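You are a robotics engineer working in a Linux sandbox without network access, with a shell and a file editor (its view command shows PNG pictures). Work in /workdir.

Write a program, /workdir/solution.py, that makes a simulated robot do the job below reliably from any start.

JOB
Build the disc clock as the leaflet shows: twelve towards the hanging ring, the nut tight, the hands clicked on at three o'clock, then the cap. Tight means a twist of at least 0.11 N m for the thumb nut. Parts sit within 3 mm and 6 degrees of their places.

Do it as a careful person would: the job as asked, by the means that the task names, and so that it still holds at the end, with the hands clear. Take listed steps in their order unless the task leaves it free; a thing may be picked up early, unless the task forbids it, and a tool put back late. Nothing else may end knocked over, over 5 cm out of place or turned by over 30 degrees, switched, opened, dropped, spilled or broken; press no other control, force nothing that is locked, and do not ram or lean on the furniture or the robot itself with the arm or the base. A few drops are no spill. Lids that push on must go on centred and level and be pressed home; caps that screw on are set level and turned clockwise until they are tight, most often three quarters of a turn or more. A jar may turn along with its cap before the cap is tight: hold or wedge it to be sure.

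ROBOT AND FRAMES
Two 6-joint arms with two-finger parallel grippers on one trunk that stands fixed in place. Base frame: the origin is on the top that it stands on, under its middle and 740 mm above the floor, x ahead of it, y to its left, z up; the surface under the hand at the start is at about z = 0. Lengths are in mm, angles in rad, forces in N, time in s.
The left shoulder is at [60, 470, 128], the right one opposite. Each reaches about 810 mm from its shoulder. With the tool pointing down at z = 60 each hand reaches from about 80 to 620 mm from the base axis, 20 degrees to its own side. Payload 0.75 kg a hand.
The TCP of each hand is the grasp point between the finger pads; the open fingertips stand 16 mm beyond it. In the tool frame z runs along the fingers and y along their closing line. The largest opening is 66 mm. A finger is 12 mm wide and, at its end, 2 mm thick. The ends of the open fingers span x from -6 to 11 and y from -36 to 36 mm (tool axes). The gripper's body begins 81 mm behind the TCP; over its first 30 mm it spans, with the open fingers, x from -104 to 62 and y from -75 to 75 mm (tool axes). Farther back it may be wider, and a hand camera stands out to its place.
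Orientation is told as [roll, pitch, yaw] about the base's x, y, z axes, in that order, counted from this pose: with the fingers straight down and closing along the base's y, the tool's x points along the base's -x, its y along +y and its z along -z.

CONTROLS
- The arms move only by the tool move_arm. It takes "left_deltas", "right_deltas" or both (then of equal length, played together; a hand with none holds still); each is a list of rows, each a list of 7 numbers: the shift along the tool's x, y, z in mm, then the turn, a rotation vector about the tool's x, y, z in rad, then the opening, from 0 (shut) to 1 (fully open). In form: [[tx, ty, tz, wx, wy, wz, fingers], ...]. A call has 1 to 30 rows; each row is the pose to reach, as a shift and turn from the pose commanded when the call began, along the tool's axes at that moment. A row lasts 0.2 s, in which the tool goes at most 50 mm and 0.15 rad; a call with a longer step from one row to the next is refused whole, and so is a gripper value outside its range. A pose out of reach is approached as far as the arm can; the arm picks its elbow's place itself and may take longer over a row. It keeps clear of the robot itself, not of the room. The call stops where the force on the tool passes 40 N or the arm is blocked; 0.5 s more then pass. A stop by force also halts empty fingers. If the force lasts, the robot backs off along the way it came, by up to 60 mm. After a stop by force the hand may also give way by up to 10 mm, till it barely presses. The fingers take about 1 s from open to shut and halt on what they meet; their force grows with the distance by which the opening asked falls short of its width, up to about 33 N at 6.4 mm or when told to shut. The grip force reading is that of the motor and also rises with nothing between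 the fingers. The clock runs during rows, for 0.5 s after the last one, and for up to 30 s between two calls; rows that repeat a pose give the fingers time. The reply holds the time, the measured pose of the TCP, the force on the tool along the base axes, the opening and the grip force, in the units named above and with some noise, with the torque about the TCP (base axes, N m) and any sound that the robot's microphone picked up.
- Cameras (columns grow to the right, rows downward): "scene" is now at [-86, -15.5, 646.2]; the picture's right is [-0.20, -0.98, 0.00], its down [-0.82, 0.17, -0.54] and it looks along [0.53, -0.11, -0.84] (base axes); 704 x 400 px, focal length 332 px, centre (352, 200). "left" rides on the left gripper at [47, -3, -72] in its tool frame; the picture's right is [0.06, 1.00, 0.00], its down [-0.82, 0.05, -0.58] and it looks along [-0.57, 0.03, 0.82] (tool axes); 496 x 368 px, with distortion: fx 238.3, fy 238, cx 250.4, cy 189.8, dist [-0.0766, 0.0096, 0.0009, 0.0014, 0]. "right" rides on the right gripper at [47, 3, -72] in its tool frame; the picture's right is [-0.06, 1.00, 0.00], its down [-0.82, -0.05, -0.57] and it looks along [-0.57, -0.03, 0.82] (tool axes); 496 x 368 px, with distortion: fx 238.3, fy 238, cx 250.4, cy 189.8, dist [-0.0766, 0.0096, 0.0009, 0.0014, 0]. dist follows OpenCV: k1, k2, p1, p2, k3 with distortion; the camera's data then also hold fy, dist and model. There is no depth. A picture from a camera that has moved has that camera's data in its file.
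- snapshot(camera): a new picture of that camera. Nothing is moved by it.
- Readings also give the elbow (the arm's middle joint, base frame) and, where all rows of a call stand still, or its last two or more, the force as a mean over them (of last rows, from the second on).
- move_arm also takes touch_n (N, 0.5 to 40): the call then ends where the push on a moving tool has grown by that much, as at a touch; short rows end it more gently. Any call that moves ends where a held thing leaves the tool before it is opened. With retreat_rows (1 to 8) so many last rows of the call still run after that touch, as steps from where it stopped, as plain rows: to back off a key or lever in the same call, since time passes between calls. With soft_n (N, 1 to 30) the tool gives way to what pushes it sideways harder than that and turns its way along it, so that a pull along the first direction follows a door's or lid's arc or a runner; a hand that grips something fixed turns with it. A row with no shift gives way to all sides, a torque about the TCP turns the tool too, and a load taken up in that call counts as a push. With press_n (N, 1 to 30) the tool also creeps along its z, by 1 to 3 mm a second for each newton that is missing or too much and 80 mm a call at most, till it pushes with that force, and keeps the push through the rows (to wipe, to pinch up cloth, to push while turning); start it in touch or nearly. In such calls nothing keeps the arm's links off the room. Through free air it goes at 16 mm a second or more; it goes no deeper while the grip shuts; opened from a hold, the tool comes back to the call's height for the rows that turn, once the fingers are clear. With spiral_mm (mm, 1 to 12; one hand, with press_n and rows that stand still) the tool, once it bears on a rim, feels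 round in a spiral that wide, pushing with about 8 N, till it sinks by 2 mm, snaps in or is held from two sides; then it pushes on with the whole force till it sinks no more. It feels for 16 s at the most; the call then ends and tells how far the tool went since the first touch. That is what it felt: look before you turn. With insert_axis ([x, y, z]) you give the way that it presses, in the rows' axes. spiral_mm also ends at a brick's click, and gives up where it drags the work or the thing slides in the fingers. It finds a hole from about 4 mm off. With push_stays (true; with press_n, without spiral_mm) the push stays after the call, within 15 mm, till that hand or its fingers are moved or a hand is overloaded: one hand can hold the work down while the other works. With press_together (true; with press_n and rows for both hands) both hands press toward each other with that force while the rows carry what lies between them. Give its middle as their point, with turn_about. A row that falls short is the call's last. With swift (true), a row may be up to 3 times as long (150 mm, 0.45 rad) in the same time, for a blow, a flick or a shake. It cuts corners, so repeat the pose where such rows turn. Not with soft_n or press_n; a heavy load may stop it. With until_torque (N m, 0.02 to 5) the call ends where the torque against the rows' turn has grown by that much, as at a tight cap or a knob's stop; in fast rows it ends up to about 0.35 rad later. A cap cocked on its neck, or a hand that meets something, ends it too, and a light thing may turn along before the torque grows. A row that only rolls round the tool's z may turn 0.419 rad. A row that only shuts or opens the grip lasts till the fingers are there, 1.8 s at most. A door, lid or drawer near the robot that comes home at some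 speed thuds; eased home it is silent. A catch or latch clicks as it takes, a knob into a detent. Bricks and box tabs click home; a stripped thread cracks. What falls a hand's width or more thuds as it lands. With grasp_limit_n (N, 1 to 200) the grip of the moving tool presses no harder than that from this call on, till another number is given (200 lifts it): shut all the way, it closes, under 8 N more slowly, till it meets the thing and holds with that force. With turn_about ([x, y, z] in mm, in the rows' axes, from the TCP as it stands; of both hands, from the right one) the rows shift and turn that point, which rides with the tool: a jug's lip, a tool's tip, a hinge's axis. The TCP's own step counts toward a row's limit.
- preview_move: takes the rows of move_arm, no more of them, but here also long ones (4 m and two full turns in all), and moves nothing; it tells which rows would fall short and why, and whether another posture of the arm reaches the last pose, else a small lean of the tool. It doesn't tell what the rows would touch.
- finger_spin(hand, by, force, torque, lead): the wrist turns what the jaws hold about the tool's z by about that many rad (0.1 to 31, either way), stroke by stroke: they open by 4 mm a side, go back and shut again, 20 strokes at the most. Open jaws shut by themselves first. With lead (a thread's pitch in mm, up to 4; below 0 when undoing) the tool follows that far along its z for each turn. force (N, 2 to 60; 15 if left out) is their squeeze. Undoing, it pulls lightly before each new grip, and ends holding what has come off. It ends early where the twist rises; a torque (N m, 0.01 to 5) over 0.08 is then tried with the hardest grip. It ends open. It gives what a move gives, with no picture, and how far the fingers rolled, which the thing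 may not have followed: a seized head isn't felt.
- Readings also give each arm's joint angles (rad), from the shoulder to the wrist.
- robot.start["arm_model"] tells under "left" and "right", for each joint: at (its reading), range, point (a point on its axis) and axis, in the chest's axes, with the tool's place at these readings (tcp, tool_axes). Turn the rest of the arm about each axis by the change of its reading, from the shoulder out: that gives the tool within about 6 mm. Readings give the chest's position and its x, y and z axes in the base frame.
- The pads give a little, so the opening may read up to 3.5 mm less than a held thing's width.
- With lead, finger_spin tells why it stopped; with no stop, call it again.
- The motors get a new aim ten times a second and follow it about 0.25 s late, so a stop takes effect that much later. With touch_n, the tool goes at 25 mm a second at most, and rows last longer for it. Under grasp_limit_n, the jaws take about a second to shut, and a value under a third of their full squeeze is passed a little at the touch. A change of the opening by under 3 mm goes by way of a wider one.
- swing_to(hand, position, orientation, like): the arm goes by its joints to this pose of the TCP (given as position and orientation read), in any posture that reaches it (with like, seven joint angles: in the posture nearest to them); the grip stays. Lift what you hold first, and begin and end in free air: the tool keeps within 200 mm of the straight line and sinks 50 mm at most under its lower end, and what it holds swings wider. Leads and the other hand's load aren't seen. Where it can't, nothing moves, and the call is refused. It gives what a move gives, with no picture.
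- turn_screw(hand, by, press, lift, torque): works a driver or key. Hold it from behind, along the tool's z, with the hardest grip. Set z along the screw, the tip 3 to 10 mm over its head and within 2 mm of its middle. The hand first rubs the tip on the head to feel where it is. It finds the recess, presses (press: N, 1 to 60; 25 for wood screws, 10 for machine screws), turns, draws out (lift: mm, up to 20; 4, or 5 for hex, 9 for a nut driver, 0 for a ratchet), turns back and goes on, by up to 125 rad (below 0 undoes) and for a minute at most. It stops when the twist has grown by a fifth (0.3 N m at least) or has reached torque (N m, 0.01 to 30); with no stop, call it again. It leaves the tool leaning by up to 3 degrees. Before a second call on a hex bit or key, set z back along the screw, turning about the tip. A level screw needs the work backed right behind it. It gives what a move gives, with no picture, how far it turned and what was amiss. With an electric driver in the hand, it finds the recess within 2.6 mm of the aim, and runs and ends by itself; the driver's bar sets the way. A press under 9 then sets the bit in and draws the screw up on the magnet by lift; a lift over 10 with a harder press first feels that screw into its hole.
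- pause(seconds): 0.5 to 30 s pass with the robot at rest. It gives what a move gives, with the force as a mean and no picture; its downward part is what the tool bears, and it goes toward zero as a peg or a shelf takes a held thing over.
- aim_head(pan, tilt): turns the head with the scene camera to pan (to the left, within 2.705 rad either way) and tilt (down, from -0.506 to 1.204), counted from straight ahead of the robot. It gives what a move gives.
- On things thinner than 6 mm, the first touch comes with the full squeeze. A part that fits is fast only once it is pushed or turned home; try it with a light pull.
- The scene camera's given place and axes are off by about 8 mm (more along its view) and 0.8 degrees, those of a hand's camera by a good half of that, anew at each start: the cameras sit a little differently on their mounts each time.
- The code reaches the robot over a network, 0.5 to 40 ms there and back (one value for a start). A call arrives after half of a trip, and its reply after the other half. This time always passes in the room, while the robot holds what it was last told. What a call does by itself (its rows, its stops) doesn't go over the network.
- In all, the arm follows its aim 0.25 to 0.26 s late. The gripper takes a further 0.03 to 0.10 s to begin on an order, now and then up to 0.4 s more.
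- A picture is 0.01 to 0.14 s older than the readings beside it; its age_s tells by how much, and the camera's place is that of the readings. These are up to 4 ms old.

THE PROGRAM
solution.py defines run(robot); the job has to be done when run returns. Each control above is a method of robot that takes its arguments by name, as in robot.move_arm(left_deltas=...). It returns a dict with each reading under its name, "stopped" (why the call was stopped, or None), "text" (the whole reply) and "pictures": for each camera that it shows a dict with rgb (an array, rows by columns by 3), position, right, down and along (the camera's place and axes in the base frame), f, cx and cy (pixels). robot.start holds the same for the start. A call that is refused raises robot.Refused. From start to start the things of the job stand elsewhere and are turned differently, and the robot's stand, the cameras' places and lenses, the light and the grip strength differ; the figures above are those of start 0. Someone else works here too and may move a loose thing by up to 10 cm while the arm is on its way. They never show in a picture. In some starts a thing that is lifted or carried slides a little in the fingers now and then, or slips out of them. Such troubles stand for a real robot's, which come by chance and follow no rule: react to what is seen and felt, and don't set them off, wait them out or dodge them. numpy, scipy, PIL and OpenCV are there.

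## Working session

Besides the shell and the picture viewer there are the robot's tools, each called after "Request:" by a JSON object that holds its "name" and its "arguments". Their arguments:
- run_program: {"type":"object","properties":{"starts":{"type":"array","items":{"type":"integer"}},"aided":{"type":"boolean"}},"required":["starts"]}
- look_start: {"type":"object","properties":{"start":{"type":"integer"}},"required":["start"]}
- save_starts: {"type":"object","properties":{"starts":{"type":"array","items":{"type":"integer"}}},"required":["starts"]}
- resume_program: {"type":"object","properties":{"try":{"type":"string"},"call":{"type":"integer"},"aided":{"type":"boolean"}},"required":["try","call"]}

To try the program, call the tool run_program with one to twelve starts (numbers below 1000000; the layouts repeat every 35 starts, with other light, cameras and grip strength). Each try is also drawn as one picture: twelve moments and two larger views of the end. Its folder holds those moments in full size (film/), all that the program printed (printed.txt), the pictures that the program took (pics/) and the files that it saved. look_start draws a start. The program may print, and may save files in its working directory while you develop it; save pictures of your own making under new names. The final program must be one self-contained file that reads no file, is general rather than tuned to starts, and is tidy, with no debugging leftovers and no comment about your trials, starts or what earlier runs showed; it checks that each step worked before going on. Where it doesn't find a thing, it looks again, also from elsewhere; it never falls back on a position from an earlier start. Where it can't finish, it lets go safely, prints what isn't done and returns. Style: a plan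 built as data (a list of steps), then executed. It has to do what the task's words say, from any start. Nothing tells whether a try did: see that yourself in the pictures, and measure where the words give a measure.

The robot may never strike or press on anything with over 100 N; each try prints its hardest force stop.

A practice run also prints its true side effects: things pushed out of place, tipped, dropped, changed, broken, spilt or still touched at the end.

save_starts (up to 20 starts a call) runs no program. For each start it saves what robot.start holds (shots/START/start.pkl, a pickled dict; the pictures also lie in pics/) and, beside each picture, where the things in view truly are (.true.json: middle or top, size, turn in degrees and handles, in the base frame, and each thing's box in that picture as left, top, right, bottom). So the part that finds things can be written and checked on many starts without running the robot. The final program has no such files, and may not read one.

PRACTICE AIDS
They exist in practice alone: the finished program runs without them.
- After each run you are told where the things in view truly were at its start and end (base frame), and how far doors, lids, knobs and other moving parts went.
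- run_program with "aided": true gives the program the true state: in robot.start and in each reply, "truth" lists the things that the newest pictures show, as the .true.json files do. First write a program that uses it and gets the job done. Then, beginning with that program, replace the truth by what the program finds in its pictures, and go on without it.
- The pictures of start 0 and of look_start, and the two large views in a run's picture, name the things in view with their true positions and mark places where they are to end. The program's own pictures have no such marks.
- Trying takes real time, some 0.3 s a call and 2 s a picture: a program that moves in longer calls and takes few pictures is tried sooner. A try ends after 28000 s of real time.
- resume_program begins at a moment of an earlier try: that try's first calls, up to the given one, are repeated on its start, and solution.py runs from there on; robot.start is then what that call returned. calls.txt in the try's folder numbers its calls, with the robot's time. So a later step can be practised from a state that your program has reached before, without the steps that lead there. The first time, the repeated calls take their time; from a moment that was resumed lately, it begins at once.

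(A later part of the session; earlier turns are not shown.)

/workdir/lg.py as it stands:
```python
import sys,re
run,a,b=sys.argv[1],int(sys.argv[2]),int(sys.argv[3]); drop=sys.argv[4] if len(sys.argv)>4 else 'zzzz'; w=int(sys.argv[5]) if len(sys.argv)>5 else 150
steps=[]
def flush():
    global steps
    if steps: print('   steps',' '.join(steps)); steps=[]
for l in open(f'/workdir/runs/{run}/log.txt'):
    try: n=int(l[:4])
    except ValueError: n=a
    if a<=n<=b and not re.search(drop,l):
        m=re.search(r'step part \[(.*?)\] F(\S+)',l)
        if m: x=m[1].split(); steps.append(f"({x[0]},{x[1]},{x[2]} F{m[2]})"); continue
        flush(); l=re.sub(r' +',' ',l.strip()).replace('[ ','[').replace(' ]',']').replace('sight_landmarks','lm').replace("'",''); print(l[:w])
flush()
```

Request:
{"name": "resume_program", "arguments": {"try": "025_start8", "call": 234, "aided": true}}

```text
start 8: the program ran to its end; ended at 614 s after 143 calls; force stops 0; side effects: none; picture: runs/026_start8/film.png
truly, at the start (base frame, mm): clock plaque middle [181.0, 34.0, 10.0], turned -84.0 degrees; rubber spacer middle [367.0, -266.0, 5.0], turned 79.0 degrees; painted dial middle [139.0, 235.0, 35.0], turned -38.0 degrees; brass washer middle [273.0, -260.0, 18.0], turned -90.0 degrees; clock movement middle [281.0, -113.0, 40.0], turned -108.0 degrees; thumb nut middle [188.0, -267.0, 14.0], turned 28.0 degrees; hour hand middle [138.0, -194.0, 21.0], turned -90.0 degrees; minute hand middle [147.0, -125.0, 21.0], turned -90.0 degrees; centre cap middle [203.0, -161.0, 15.0], turned -122.0 degrees; clock leaflet middle [438.0, 40.0, 133.0], turned -90.0 degrees; clock parts board middle [198.0, -185.0, 12.0], turned -90.0 degrees; dial rest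 middle [139.0, 235.0, 18.0], turned -63.0 degrees
truly, at the end (base frame, mm): clock plaque middle [178.0, 11.0, 10.0], turned -85.0 degrees; painted dial middle [168.0, 10.0, 44.0], turned -88.0 degrees; brass washer middle [168.0, 11.0, 40.0], turned -10.0 degrees; clock movement middle [169.0, 10.0, 44.0], turned -175.0 degrees; thumb nut middle [169.0, 10.0, 52.0], turned -88.0 degrees; hour hand middle [138.0, -194.0, 21.0], turned -90.0 degrees; minute hand middle [147.0, -125.0, 21.0], turned -90.0 degrees; clock parts board middle [198.0, -185.0, 12.0], turned -90.0 degrees; dial rest middle [139.0, 236.0, 18.0], turned -63.0 degrees; clock leaflet middle [438.0, 40.0, 133.0], turned -90.0 degrees
OK end@234
[] real 390 cpu 3
```

```bash
cd /workdir; python3 lg.py 026_start8 0 999 'search| fit|sight_l|travel|land |go err|come_down' 130
```

```text
234 ## 0 radial
241 grip 0 tip [-0.3 3.1 45.6] F1.6 T0.02 w22.6
242 push 0 tip [-0.6 3.1 46.] F-3.0 T-0.02 w22.6
243 TRUE <[175. 25.1 0.] y6 t0> <[175. 26. 12.] y-174 t0>
244 0 tip [0.7 2.7 45.3] F-1.4 T-0.06 w22.6 [0.78, 4.73, -1.36] [0.0, -0.05, 0.06] 0.2
245 1 tip [0.5 1.2 45.4] F-0.6 T-0.05 w22.6 [1.27, 6.51, -0.61] [0.02, -0.04, 0.05] 0.2
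246 2 tip [-0.2 -1.4 45.3] F-0.7 T0.01 w22.6 [1.39, 5.95, -0.67] [0.01, 0.0, -0.01] 0.2
247 3 tip [-0.8 -3.6 45.4] F-1.2 T0.02 w22.6 [1.21, 6.27, -1.2] [0.03, -0.04, -0.02] 0.5
248 4 tip [-1.4 -6.8 45.2] F-2.0 T-0.03 w22.6 [1.04, 5.43, -2.03] [0.05, -0.04, 0.03] 0.5
249 5 tip [-1.7 -8.3 45.5] F-1.0 T0.01 w22.6 [1.35, 6.17, -0.97] [-0.07, 0.01, -0.01] 0.1
250 6 tip [-2. -10.5 45.3] F-1.2 T0.02 w22.6 [1.35, 6.14, -1.24] [-0.06, -0.01, -0.02] 0.1
251 7 tip [-2.5 -12. 45.6] F-0.4 T-0.00 w22.6 [1.79, 5.88, -0.38] [-0.06, 0.02, 0.0] 0.2
252 TRUE <[172. 10.1 0.] y6 t0> <[172. 11. 12.] y-174 t0>
253 grip 33.6 tip [0.3 1.2 45.1] F-0.7 T-0.04 w33.3
254 ## 0 tilt
265 grip 0 tip [0.6 3.5 45.9] F1.1 T-0.00 w22.6
266 push 0 tip [-0. 1.9 46.] F-3.4 T-0.06 w22.6
267 TRUE <[171. 9.1 0.] y6 t0> <[171. 9. 12.] y-174 t0>
268 0 tip [1.4 2.7 46.4] F-1.0 T-0.04 w22.6 [0.59, -1.04, -0.96] [0.02, 0.2, 0.04] 1.2
269 !! heard: pop
269 1 tip [0.7 3.1 46.8] F1.0 T-0.03 w22.6 [0.6, -0.84, 1.04] [-0.08, 0.01, 0.03] 2.2
270 TRUE <[172. 10.1 0.] y6 t0> <[171. 9. 12.] y-174 t1>
271 push 0 tip [-0.2 2.8 47.1] F0.4 T-0.04 w22.6
272 grip 34 tip [-0.9 2.2 47.2] F-0.4 T-0.01 w34.4
273 grip 0 tip [-0.6 2.7 47.3] F-0.0 T-0.02 w22.6
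274 push 12 tip [0.1 2.1 45.4] F11.6 T-0.07 w22.6
275 push 0 tip [0.1 1.7 45.6] F1.0 T-0.00 w22.6
276 grip 33.6 tip [0.3 1.1 45.7] F-0.6 T-0.02 w33.7
277 ## 3 radial
284 grip 0 tip [-0. 2.3 45.4] F0.9 T0.02 w22.6
285 push 3 tip [-0.4 1.8 45.5] F1.7 T0.03 w22.6
286 TRUE <[171. 9.1 0.] y6 t0> <[171. 8. 12.] y-174 t0>
287 0 tip [0.6 4.1 45.5] F2.9 T-0.00 w22.6 [-1.46, -6.37, 2.89] [0.05, -0.09, 0.0] 1.1
288 1 tip [1.1 6.5 45.4] F3.4 T-0.01 w22.6 [-1.75, -6.52, 3.38] [0.0, -0.14, 0.01] 1.1
289 2 tip [1.5 8.3 45.3] F3.9 T0.02 w22.6 [-1.34, -6.68, 3.86] [0.0, -0.1, -0.02] 1.1
290 3 tip [2.1 10.3 45.4] F3.9 T-0.00 w22.6 [-1.5, -6.69, 3.86] [-0.01, -0.09, 0.0] 1.2
291 4 tip [2.2 11.8 45.3] F3.4 T0.03 w22.6 [-1.56, -6.69, 3.4] [0.01, -0.08, -0.03] 1.2
292 5 tip [2.6 14. 45.4] F3.8 T0.03 w22.6 [-1.85, -6.95, 3.81] [-0.03, -0.08, -0.03] 1.2
293 6 tip [2.9 15.5 45.4] F3.7 T0.04 w22.6 [-1.73, -6.57, 3.72] [-0.01, -0.08, -0.04] 1.1
294 7 tip [3.6 18. 45.4] F4.8 T0.06 w22.6 [-1.39, -7.42, 4.81] [-0.04, -0.04, -0.06] 1.1
295 TRUE <[174. 24.2 0.] y5 t0> <[174. 24. 12.] y-175 t0>
296 push 0 tip [0.7 3.4 45.9] F-0.0 T0.01 w22.6
297 grip 34 tip [-0.6 3.8 45.9] F-0.4 T-0.04 w34.4
298 grip 0 tip [0. 4. 45.8] F-0.0 T0.01 w22.6
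299 push 12 tip [0. 4. 43.] F13.5 T0.07 w22.6
300 push 0 tip [-0.2 4.3 43.5] F0.2 T0.03 w22.6
301 grip 33.6 tip [-0.1 3.2 44.] F-0.6 T-0.03 w33.7
302 ## 3 tilt
309 grip 0 tip [0.4 5.7 45.8] F2.5 T0.03 w22.6
310 push 3 tip [0.4 5. 46.1] F2.0 T-0.02 w22.6
311 TRUE <[173. 24.2 0.] y5 t0> <[173. 24. 12.] y-175 t0>
312 0 tip [0.8 4.9 46.2] F2.3 T-0.01 w22.6 [-0.61, -3.41, 2.33] [0.07, 0.12, 0.01] 0.6
313 1 tip [0.7 4.7 46.1] F2.9 T0.03 w22.6 [-0.54, -2.6, 2.86] [0.11, 0.14, -0.03] 1.3
314 2 tip [0.5 4.9 46.3] F4.8 T-0.03 w22.6 [0.02, -1.2, 4.82] [0.06, 0.1, 0.03] 2.4
315 3 tip [0.1 4.8 46.7] F4.4 T-0.03 w22.6 [-0.54, -3.46, 4.41] [0.03, 0.15, 0.03] 3.0
316 4 tip [-0.2 4.9 46.9] F4.6 T-0.03 w22.6 [-0.33, -2.46, 4.58] [0.02, 0.18, 0.03] 4.2
317 5 tip [-0.5 5. 47.3] F4.9 T-0.01 w22.6 [-0.12, -1.35, 4.94] [-0.02, 0.21, 0.01] 5.4
318 6 tip [-0.6 5.2 47.5] F6.0 T-0.00 w22.6 [0.32, -1.2, 5.96] [0.01, 0.23, 0.0] 6.1
319 7 tip [-1.3 5.3 47.9] F6.0 T-0.01 w22.6 [-0.25, -2.03, 5.96] [-0.05, 0.21, 0.01] 7.3
320 TRUE <[173. 24.2 0.] y5 t0> <[171. 24. 12.] y-175 t5>
321 push 0 tip [-1.8 4.7 48.9] F-1.3 T0.03 w22.6
322 grip 34 tip [-2. 5.3 49.] F-0.7 T-0.03 w34.4
323 grip 0 tip [-1.3 5. 49.4] F0.1 T-0.04 w22.6
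324 push 12 tip [-0.5 4.1 46.9] F12.9 T-0.03 w22.6
325 push 0 tip [-0.8 3.5 47.2] F-0.0 T0.01 w22.6
326 grip 33.6 tip [-1.4 4. 47.3] F-0.2 T0.05 w33.7
327 ## 8 radial
334 grip 0 tip [0.7 2.4 45.6] F0.8 T0.04 w22.6
335 push 8 tip [0.3 2.4 44.1] F10.8 T0.01 w22.6
336 TRUE <[173. 24.2 0.] y5 t0> <[173. 24. 12.] y-175 t0>
337 0 tip [0.3 2.4 44.2] F9.4 T0.01 w22.6 [2.17, 4.44, 9.39] [-0.09, -0.08, -0.01] 0.6
338 1 tip [0.2 1.2 44.3] F5.3 T0.01 w22.6 [1.46, 6.55, 5.32] [-0.09, -0.02, -0.01] 0.5
339 2 tip [-0.5 -0.9 44.4] F4.3 T-0.04 w22.6 [1.87, 6.72, 4.35] [-0.02, -0.06, 0.04] 0.5
340 3 tip [-0.9 -3.3 44.3] F4.5 T-0.02 w22.6 [1.85, 7.09, 4.55] [-0.03, -0.02, 0.02] 0.5
341 4 tip [-1.9 -5.9 44.3] F3.9 T-0.05 w22.6 [1.61, 6.95, 3.85] [0.03, -0.02, 0.05] 0.5
342 5 tip [-2.4 -7.6 44.2] F3.7 T-0.04 w22.6 [2.23, 6.75, 3.67] [-0.02, -0.03, 0.04] 0.5
343 6 tip [-2.8 -10. 44.3] F3.7 T-0.05 w22.6 [1.52, 6.92, 3.72] [-0.08, 0.02, 0.05] 0.6
344 7 tip [-3.2 -10.8 44.4] F4.0 T-0.04 w22.6 [1.95, 6.4, 3.98] [-0.03, -0.02, 0.04] 0.6
345 TRUE <[169. 11.2 0.] y5 t0> <[169. 10. 12.] y-175 t0>
346 push 0 tip [0.3 2.6 44.6] F-0.9 T-0.05 w22.6
347 grip 34 tip [0.5 3.2 44.5] F-0.4 T-0.01 w34.4
348 grip 0 tip [0.5 2.2 45.] F-0.0 T-0.00 w22.6
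349 push 12 tip [0.1 2.4 43.8] F13.0 T-0.01 w22.6
350 push 0 tip [0.2 2.6 43.9] F0.2 T-0.02 w22.6
351 grip 33.6 tip [0.3 2.9 44.] F-0.5 T-0.03 w33.3
352 ## 8 tilt
359 grip 0 tip [0.2 2.7 45.8] F2.3 T-0.03 w22.6
360 push 8 tip [0. 2.4 45.7] F9.0 T-0.04 w22.6
361 TRUE <[169. 10.2 0.] y5 t0> <[169. 10. 12.] y-175 t0>
362 0 tip [0.3 2.1 45.6] F8.9 T-0.00 w22.6 [0.92, 1.02, 8.93] [0.08, 0.05, 0.0] 0.4
363 1 tip [0.4 1.9 45.4] F7.6 T-0.01 w22.6 [1.18, 1.4, 7.64] [0.05, 0.13, 0.01] 1.5
364 2 tip [0.4 1.9 45.2] F8.1 T-0.05 w22.6 [1.18, 1.05, 8.07] [0.13, 0.21, 0.05] 2.1
365 3 tip [0.1 1.8 45.] F8.4 T-0.03 w22.6 [1.46, 1.49, 8.41] [0.09, 0.24, 0.03] 3.3
366 4 tip [-0.1 1.7 45.3] F7.9 T-0.05 w22.6 [0.89, 1.43, 7.9] [0.09, 0.23, 0.05] 4.3
367 5 tip [-0.4 1.8 45.7] F9.0 T0.01 w22.6 [0.95, 0.98, 8.97] [0.09, 0.18, -0.01] 5.4
368 6 tip [-0.7 1.5 46.] F9.0 T-0.01 w22.6 [0.08, -0.28, 8.99] [0.11, 0.26, 0.01] 6.4
369 7 tip [-0.9 1.5 46.3] F8.5 T-0.00 w22.6 [0.44, -0.72, 8.5] [0.07, 0.26, 0.0] 7.3
370 TRUE <[169. 10.2 0.] y5 t0> <[167. 10. 12.] y-175 t3>
371 push 0 tip [-1.5 2.1 47.4] F-0.3 T0.02 w22.6
372 grip 34 tip [-1.2 2.5 47.7] F-0.3 T0.02 w33.7
373 grip 0 tip [-1.8 2.2 48.6] F0.7 T0.02 w22.6
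374 push 12 tip [-1.8 1.4 47.4] F11.7 T-0.03 w22.6
375 push 0 tip [-1.5 0.8 48.5] F0.0 T0.03 w22.6
376 grip 33.6 tip [-1. 1.5 48.7] F-0.7 T-0.01 w33.7
```

```bash
cd /workdir && ls && wc -l src/*.py
```

```text
__pycache__
an1.py
an2.py
an20.py
an21.py
an3.py
an4.py
an5.py
an6.py
an7.py
an8.py
an9.py
build.py
dbg.py
dev.py
devrun.py
ex1.py
ex2.py
grid.py
k1.py
kin.py
lg.py
lib.py
mont.py
mont2.py
pics
pv.py
runs
shots
solution.py
src
start0
t1.py
t10.py
t11.py
t2.py
t3.py
t30.py
t4.py
t5.py
t6.py
t7.py
t8.py
t9.py
tab.py
tmp
v.py
vis.py
x.py
  146 src/a_geometry.py
  338 src/b_picture.py
  218 src/c_survey.py
  200 src/d_arm.py
   90 src/e_parts.py
  138 src/f_room.py
  188 src/g_scout.py
  328 src/h_builder.py
   53 src/i_plan.py
 1699 total
```

```bash
cd /workdir && cat src/a_geometry.py src/b_picture.py
```

```text
"""Builds the disc clock with a two-armed robot.

The head camera tells roughly where things lie. The hand cameras fit outlines to
their pictures, which locates each part and at the same time calibrates the arms
against the plaque and the parts board. PLAN, at the end, lists the steps.
Lengths are in mm and angles in rad. A frame is a 4 x 4 matrix.
"""
from dataclasses import dataclass
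from functools import cached_property

import cv2
import numpy as np
from scipy.spatial.transform import Rotation

DEG = np.pi / 180
UP = np.array([0.0, 0.0, 1.0])
FINGERS_DOWN = np.diag([-1.0, 1.0, -1.0])


class Trouble(Exception):
    """Something did not work out; the text says what."""


# ---------------------------------------------------------------- geometry

def turn(vector):
    return cv2.Rodrigues(np.asarray(vector, float))[0]


def turn_vector(matrix):
    return Rotation.from_matrix(matrix).as_rotvec()


def frame(position=(0, 0, 0), rotation=np.eye(3)):
    result = np.eye(4)
    result[:3, :3], result[:3, 3] = rotation, position
    return result


def level_frame(position, yaw=0.0):
    return frame(position, turn(UP * yaw))


def tool_frame(position, yaw):
    """The frame of a tool that points straight down."""
    return frame(position, turn(UP * yaw) @ FINGERS_DOWN)


def inverse(a):
    return frame(-a[:3, :3].T @ a[:3, 3], a[:3, :3].T)


def placed(a, points):
    return np.asarray(points, float) @ a[:3, :3].T + a[:3, 3]


def shifted(a, shift):
    return frame(a[:3, 3] + shift, a[:3, :3])


def raised(a, height):
    """Frame a, lifted to this height if it is lower."""
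    return shifted(a, UP * max(0.0, height - a[2, 3]))


def turned(a, angle):
    """Frame a, turned about its own z axis."""
    return a @ level_frame((0, 0, 0), angle)


def nudged(a, step):
    """Frame a, shifted by step[:3] and turned about its origin by step[3:]."""
    return frame(a[:3, 3] + step[:3], turn(step[3:]) @ a[:3, :3])


def difference(a, b):
    """The step that nudges frame a onto frame b."""
    return np.r_[b[:3, 3] - a[:3, 3], turn_vector(b[:3, :3] @ a[:3, :3].T)]


def length(vector):
    return float(np.linalg.norm(vector))


def apart(points, spot):
    """The distance from spot, seen from above."""
    return np.linalg.norm(np.asarray(points)[..., :2] - spot[:2], axis=-1)


def unit(vectors):
    vectors = np.asarray(vectors, float)
    return vectors / np.maximum(np.linalg.norm(vectors, axis=-1, keepdims=True), 1e-9)


def wrapped(angle, period=2 * np.pi):
    return (angle + period / 2) % period - period / 2


def heading(a):
    """The direction of the frame's x axis, seen from above."""
    return float(np.arctan2(a[1, 0], a[0, 0]))


def tool_yaw(a):
    return float(np.arctan2(-a[1, 0], -a[0, 0]))


def lean(a):
    """The angle between the frame's z axis and the vertical."""
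    return float(np.arccos(min(1.0, abs(a[2, 2]))))


def bearing(angle):
    return np.array([np.cos(angle), np.sin(angle), 0.0])


def circle(radius, count, centre=(0, 0), gap=0.0):
    """Points and outward normals of a circle, less a gap of that angle to each side of the x axis."""
    angles = gap + (np.arange(count) + 0.5) * 2 * (np.pi - gap) / count
    normals = np.c_[np.cos(angles), np.sin(angles)]
    return centre + radius * normals, normals


def blade(along, half_widths, spacing):
    """Points and outward normals of both sides of a shape that lies along the x axis."""
    x = np.arange(along[0] + 1.5, along[-1] - 2.5, spacing)
    y = np.interp(x, along, half_widths)
    normals = unit(np.c_[-np.gradient(y, x), np.ones_like(x)])
    return np.r_[np.c_[x, y], np.c_[x, -y]], np.r_[normals, normals * [1, -1]]


def square(half, corner, spacing):
    """Points and outward normals of a square with round corners."""
    count = round(2 * (half - corner) / spacing)
    along = ((np.arange(count) + 0.5) / count * 2 - 1) * (half - corner)
    count = max(1, round(corner * np.pi / 2 / spacing))
    angles = (np.arange(count) + 0.5) / count * np.pi / 2
    arc = np.c_[np.cos(angles), np.sin(angles)]
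    points = np.r_[np.c_[np.full_like(along, half), along], half - corner + corner * arc]
    normals = np.r_[np.tile([1.0, 0.0], (len(along), 1)), arc]
    quarters = [turn(UP * k * np.pi / 2)[:2, :2] for k in range(4)]
    return np.vstack([points @ q.T for q in quarters]), np.vstack([normals @ q.T for q in quarters])


def at_height(points, height):
    return np.c_[points, np.broadcast_to(height, len(points))]


# ---------------------------------------------------------------- pictures

FINGER_END = 16.0                    # how far the fingertips stand beyond the TCP
FINGER_FRONT, FINGER_BACK = 8.45, -1.5   # the ends of a fingertip along the tool's x


def brightness(colours):
    return np.log(colours.mean(-1) + 8)


def darkness(colours):
    return -brightness(colours)


def purpleness(colours):
    return ((colours[..., 0] + colours[..., 2]) / 2 - colours[..., 1]) / (colours.mean(-1) + 10)


def warmth(colours):
    return (colours[..., 0] - colours[..., 2]) / (colours.mean(-1) + 10)


def coolness(colours):
    return -warmth(colours)


def paleness(colours):
    return np.log(colours.min(-1) + 15)


def yellowness(colours):
    return (colours[..., 1] - colours[..., 2]) / (colours.mean(-1) + 25)


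def redness(colours):
    return (colours[..., 0] - colours[..., 1] - np.abs(colours[..., 1] - colours[..., 2])) / (colours.mean(-1) + 25)


class Picture:
    """A camera's picture with its lens. Its true frame, camera, is set by the survey."""

    def __init__(self, name, data, width=None):
        self.name, self.width = name, width
        self.rgb = np.asarray(data["rgb"], np.float32)
        self.focal = np.array([data["f"], data.get("fy", data["f"])])
        self.centre = np.array([data["cx"], data["cy"]])
        self.distortion = np.array(data.get("dist", np.zeros(5)), float)
        axes = np.c_[data["right"], data["down"], data["along"]]
        self.read = frame(data["position"], Rotation.from_matrix(axes).as_matrix())
        self.camera = self.read
        self.tool = None
        self.clear = np.zeros(self.rgb.shape[:2], np.uint8)
        self.clear[3:-3, 3:-3] = 1

    def pixels(self, points):
        """Where points, given in the camera's frame, show in the picture."""
        depth = np.maximum(points[..., 2], 1e-3)
        x, y = points[..., 0] / depth, points[..., 1] / depth
        r2 = np.minimum(x * x + y * y, 2.6)
        k1, k2, p1, p2, k3 = self.distortion
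        gain = 1 + r2 * (k1 + r2 * (k2 + r2 * k3))
        bent = np.stack([x * gain + 2 * p1 * x * y + p2 * (r2 + 2 * x * x),
                         y * gain + p1 * (r2 + 2 * y * y) + 2 * p2 * x * y], -1)
        return np.clip(bent * self.focal + self.centre, -2e4, 2e4)

    def project(self, points):
        """Where points, given in the base frame, show in the picture."""
        return self.pixels(placed(inverse(self.camera), points))

    def colours(self, pixels):
        pixels = np.asarray(pixels, np.float32)
        grid = pixels if pixels.ndim == 3 else pixels[None]
        found = cv2.remap(self.rgb, grid, None, cv2.INTER_LINEAR, borderMode=cv2.BORDER_REPLICATE)
        return found if pixels.ndim == 3 else found[0]

    def shows(self, pixels):
        """Which pixels lie in the picture and are not hidden."""
        rows, columns = self.clear.shape
        index = np.rint(pixels).astype(int)
        return self.clear[np.clip(index[..., 1], 0, rows - 1), np.clip(index[..., 0], 0, columns - 1)] > 0

    def hide(self, polygon, margin=2):
        corners = [np.rint(polygon).astype(np.int32)]
        cv2.fillPoly(self.clear, corners, 0)
        cv2.polylines(self.clear, corners, True, 0, 2 * margin + 1)

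    def hide_fingers(self, mount):
        """Marks what the fingers and their carriage cover; mount is the camera in the tool's frame."""
        view = inverse(mount)
        for side in (-1, 1):
            front = np.array([FINGER_FRONT, side * self.width / 2, FINGER_END])
            back = np.array([FINGER_BACK, side * self.width / 2, FINGER_END])
            outer = front + [8.4, side * 20.7, -46.0]
            edge = self.pixels(placed(view, [outer + [0, side * 60, 0], outer, front, back,
                                             back + [-12.4, side * 2.1, -40.0]]))
            far = self.centre[0] + side * 900
            self.hide(np.r_[edge, [[edge[-1, 0], 600], [far, 600], [far, edge[0, 1]]]])

    @cached_property
    def edge_maps(self):
        """For each of twelve directions, from 0 to 1: how clearly the colour changes that way."""
        smooth = cv2.GaussianBlur(np.log(self.rgb + 20), (0, 0), 1.0)
        across, down = (cv2.Sobel(smooth, cv2.CV_32F, *order, scale=1 / 8) for order in ((1, 0), (0, 1)))
        slopes = np.array([np.linalg.norm(across * np.cos(angle) + down * np.sin(angle), axis=-1)
                           for angle in np.arange(12) * 15 * DEG], np.float32)
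        return np.maximum(slopes - np.roll(slopes, 6, axis=0), 0) / (slopes + 0.03)

    def clutter(self, points):
        """From 0 to 1: how far edges show at these points. What is hidden counts as doubtful."""
        pixels = self.project(points)
        columns, rows = np.clip(np.rint(pixels).astype(int), 0, np.array(self.clear.shape[::-1]) - 1).T
        return float(np.mean(np.where(self.shows(pixels), self.edge_maps[:, rows, columns].max(0), 0.35) ** 2))

    def trace(self, pixels, normals, quality, contrast, reach):
        """Follows each outward normal to where quality drops most or, with none, the colour changes most.

        Returns the edge's pixels, to a fraction, and which of them are good.
        """
        steps = np.arange(-reach - 3, reach + 3.01, 0.5)
        line = pixels[:, None] + normals[:, None] * steps[:, None]
        across = np.c_[-normals[:, 1], normals[:, 0]][:, None] * 0.8
        profile = (self.colours(line - across) + self.colours(line) + self.colours(line + across)) / 3
        value = quality(profile) if quality else np.log(profile + 20)
        drop = value[:, 2:-10] - value[:, 10:-2]
        drop = drop + 0.5 * (value[:, 4:-8] - value[:, 8:-4])
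        if not quality:
            drop = np.linalg.norm(drop, axis=-1)
        seen = self.shows(line)
        drop[~(seen[:, 2:-10] & seen[:, 10:-2])] = 0
        best = (drop * (1 - 0.3 * (steps[6:-6] / reach) ** 2)).argmax(1)
        each = np.arange(len(pixels))
        window = profile[each[:, None], best[:, None] + np.arange(1, 12)]
        inside, outside = window[:, :2].mean(1), window[:, -2:].mean(1)
        step = inside - outside
        share = ((window - outside[:, None]) * step[:, None]).sum(-1) / ((step * step).sum(-1)[:, None] + 1e-6)
        share = np.clip(share, -0.2, 1.2)
        offset = (share.sum(1) - (share[:, 0] + share[:, -1]) / 2) / 2 - 2.5
        good = (drop[each, best] > 1.3 * contrast) & (np.abs(offset) < 1.5)
        return pixels + normals * (steps[best + 6] + offset)[:, None], good


class Edge:
    """A stretch of outline: points and outward normals in a thing's own frame."""

    def __init__(self, points, normals, quality, contrast, noise=0.5, tangents=None):
        self.points = np.asarray(points, float).reshape(-1, 3)
        self.normals = np.asarray(normals, float).reshape(-1, 3)
        self.tangents = np.cross(UP, self.normals) if tangents is None else np.asarray(tangents, float)
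        self.quality, self.contrast, self.noise = quality, contrast, noise

    def project(self, picture, view):
        """The points that show if view leads from the thing to the camera, their pixels and outward normals."""
        points, axes = placed(view, self.points), view[:3, :3].T
        pixels = picture.pixels(points)
        along = unit(picture.pixels(points + 0.2 * self.tangents @ axes) - pixels)
        across = np.c_[-along[:, 1], along[:, 0]]
        across *= np.sign(((picture.pixels(points + 0.2 * self.normals @ axes) - pixels) * across).sum(1))[:, None]
        use = picture.shows(pixels) & (points[:, 2] > 20)
        return self.points[use], pixels[use], across[use]

    def find(self, picture, view, reach):
        """Looks for the edge within reach pixels of where view puts it."""
        self.used, self.found, self.across = self.project(picture, view)
        self.expected = len(self.used)
        if self.expected:
            found, good = picture.trace(self.found, self.across, self.quality, self.contrast, reach)
            self.used, self.found, self.across = self.used[good], found[good], self.across[good]

    def misses(self, picture, view):
        return ((picture.pixels(placed(view, self.used)) - self.found) * self.across).sum(1)


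class Fit:
    """Adjusts parameters, from a guess and its covariance, until outlines lie on a picture's edges.

    views(x) gives, by name, each thing's frame in the camera's; outline(name, view) gives its edges.
    """

    def __init__(self, picture, views, outline, guess, covariance, reaches):
        x, prior = guess.copy(), np.linalg.inv(covariance)
        nudges = np.diag(np.sqrt(np.diag(covariance)) * 1e-3)
        for reach in reaches:
            now = views(x)
            self.edges = [(name, edge) for name, view in now.items() for edge in outline(name, view)]
            for name, edge in self.edges:
                edge.find(picture, now[name], reach)
            noise = np.concatenate([np.full(len(edge.used), edge.noise) for _, edge in self.edges])
            start, misses = x.copy(), self.misses(picture, now)
            slopes = np.array([(self.misses(picture, views(x + d)) - misses) / d.sum() for d in nudges]).T
            for width in np.geomspace(reach, max(0.35, reach / 6), 6):
                left = misses + slopes @ (x - start)
                weights = 1 / (1 + (left / width) ** 2) ** 2 / (noise * max(1.0, reach / 3)) ** 2
                information = prior + slopes.T @ (slopes * weights[:, None])
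                x = x - np.linalg.solve(information, prior @ (x - guess) + slopes.T @ (weights * left))
        self.x, self.covariance = x, np.linalg.inv(information)
        self.surprise = float((x - guess) @ prior @ (x - guess))
        now = views(x)
        self.hits, self.expected = dict.fromkeys(now, 0), dict.fromkeys(now, 0)
        for name, edge in self.edges:
            self.hits[name] += int((np.abs(edge.misses(picture, now[name])) < 0.9).sum())
            self.expected[name] += edge.expected

    def misses(self, picture, views):
        return np.concatenate([edge.misses(picture, views[name]) for name, edge in self.edges])

    def share(self, name):
        """The part of a thing's visible outline that was found in place."""
        return self.hits[name] / max(self.expected[name], 1)


class Wall:
    """An upright wall round a shape.

    Its edge is seen at height near where it faces the camera, else at height far; None leaves that side out.
    """

    def __init__(self, shape, near, far, quality=None, contrast=0.2, noise=0.6):
        (self.points, self.normals), self.heights = shape, np.array([far, near], float)
        self.manner = quality, contrast, noise

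    def edge(self, view):
        facing = ((inverse(view)[:2, 3] - self.points) * self.normals).sum(1) > 0
        heights = self.heights[facing.astype(int)]
        use = np.isfinite(heights)
        return Edge(at_height(self.points, heights)[use], at_height(self.normals, 0)[use], *self.manner)


class Post:
    """The two flanks of a thin upright cylinder."""

    def __init__(self, radius, foot, top):
        self.radius, self.heights = radius, np.arange(foot, top, 1.0)

    def edge(self, view):
        flank = np.cross(UP, unit(inverse(view)[:3, 3] * [1, 1, 0]))
        normals = np.repeat([flank, -flank], len(self.heights), axis=0)
        points = self.radius * normals + np.tile(self.heights, 2)[:, None] * UP
        return Edge(points, normals, None, 0.2, 0.6, tangents=np.tile(UP, (len(points), 1)))


class Shape:
    """What a thing looks like from close by: walls and posts in its own frame."""

    def __init__(self, *features):
        self.features = features

    def outline(self, view):
        return [feature.edge(view) for feature in self.features]

    def match(self, picture, eye, guesses, reach):
        """Slides the outline of each guess over the picture, by up to reach pixels across and down.

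        Returns the frames so found, the best first. They are given like eye, the frame of the camera.
        """
        margin, room, found = max(reach), inverse(eye), []
        maps = np.pad(picture.edge_maps * picture.clear, ((0, 0), (margin, margin), (margin, margin)))
        for guess in guesses:
            edges = self.outline(room @ guess)
            total = np.zeros((2 * reach[1] + 1, 2 * reach[0] + 1))
            for edge in edges:
                _, pixels, across = edge.project(picture, room @ guess)
                ways = np.rint(np.arctan2(across[:, 1], across[:, 0]) / (15 * DEG)).astype(int) % 12
                for way, (column, row) in zip(ways, np.rint(pixels).astype(int) + margin - reach):
                    total += maps[way, row:row + total.shape[0], column:column + total.shape[1]]
            row, column = np.unravel_index(total.argmax(), total.shape)
            spots = picture.pixels(placed(room, guess[:3, 3] + np.eye(3, k=-1)))
            shift = np.linalg.lstsq((spots[1:] - spots[0]).T, np.subtract([column, row], reach), rcond=1e-3)[0]
            found.append((total.max(), shifted(guess, np.r_[shift, 0])))
        return [guess for _, guess in sorted(found, key=lambda each: -each[0])]

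    def fit(self, picture, eye, guesses, reach, doubt, tries=1):
        """Fits the thing's frame from the best matching guesses, with so much doubt in its shift and turn."""
        room, fits = inverse(eye), []
        for guess in self.match(picture, eye, guesses, reach)[:tries]:
            fit = Fit(picture, lambda x: {"thing": room @ nudged(guess, x)}, lambda name, view: self.outline(view),
                      np.zeros(6), np.diag(np.square(doubt)), (4, 2, 2))
            fit.frame, fit.quality = nudged(guess, fit.x), fit.hits["thing"] / max(fit.expected["thing"], 25)
            fits.append(fit)
        return max(fits, key=lambda fit: fit.quality - 0.003 * fit.surprise)


class Cue:
    """Pairs of spots to both sides of a shape's outline; inside, quality is higher by contrast or more."""

    def __init__(self, shape, heights, gaps, quality, contrast):
        points, normals = shape
        self.sides = [at_height(points + gap * normals, heights) for gap in (-gaps[0], gaps[1])]
        self.quality, self.contrast = quality, contrast

    def sample(self, picture, points):
        pixels = picture.project(points)
        return np.where(picture.shows(pixels), self.quality(picture.colours(pixels)), np.nan)

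    def votes(self, inside, outside):
        return np.nan_to_num(np.clip((inside - outside) / self.contrast, -1, 1))


class Probe:
    """Finds a thing roughly by its colours, on a grid of cell mm. It looks the same when turned by period."""

    def __init__(self, cues, cell, period=0.0):
        self.cues, self.cell = cues, cell
        self.extent = max(np.linalg.norm(side[:, :2], axis=1).max() for cue in cues for side in cue.sides)
        self.yaws = np.linspace(0, period, int(period * self.extent / (2 * cell)) + 1, endpoint=False)

    def score(self, picture, place):
        """From -1 to 1: how well the thing shows at place."""
        return float(np.mean([cue.votes(*(cue.sample(picture, placed(place, side)) for side in cue.sides)).mean()
                              for cue in self.cues]))

    def search(self, picture, area, height, allowed=None, yaws=None, count=1):
        """The best scores and places at this height; area gives the lowest and the highest x and y."""
        pad = int(self.extent / self.cell) + 2
        rows, columns = (np.subtract(area[1], area[0]) / self.cell).astype(int) + 1
        grid = np.stack(np.meshgrid(area[0][0] + self.cell * np.arange(-pad, rows + pad),
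                                    area[0][1] + self.cell * np.arange(-pad, columns + pad),
                                    [height], indexing="ij"), -1)[:, :, 0]
        views = {(cue, z): cue.sample(picture, grid + z * UP) for cue in self.cues for z in set(cue.sides[0][:, 2])}
        best, best_yaw = np.full((rows, columns), -1.0), np.zeros((rows, columns))
        for yaw in self.yaws if yaws is None else yaws:
            total = 0
            for cue in self.cues:
                cells = [pad + np.rint(side @ turn(UP * yaw)[:2].T / self.cell).astype(int) for side in cue.sides]
                total += np.mean([cue.votes(*(views[cue, z][i:i + rows, j:j + columns] for i, j in pair))
                                  for z, *pair in zip(cue.sides[0][:, 2], *cells)], axis=0) / len(self.cues)
            total = cv2.blur(total, (3, 3))
            best_yaw[total > best] = yaw
            best = np.maximum(best, total)
        grid, found = grid[pad:-pad, pad:-pad], []
        if allowed:
            best[~allowed(grid)] = -1
        for _ in range(count):
            cell = np.unravel_index(best.argmax(), best.shape)
            found.append((float(best[cell]), level_frame(grid[cell], best_yaw[cell])))
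            best[np.linalg.norm(grid - grid[cell], axis=-1) < self.extent] = -1
        return found
```

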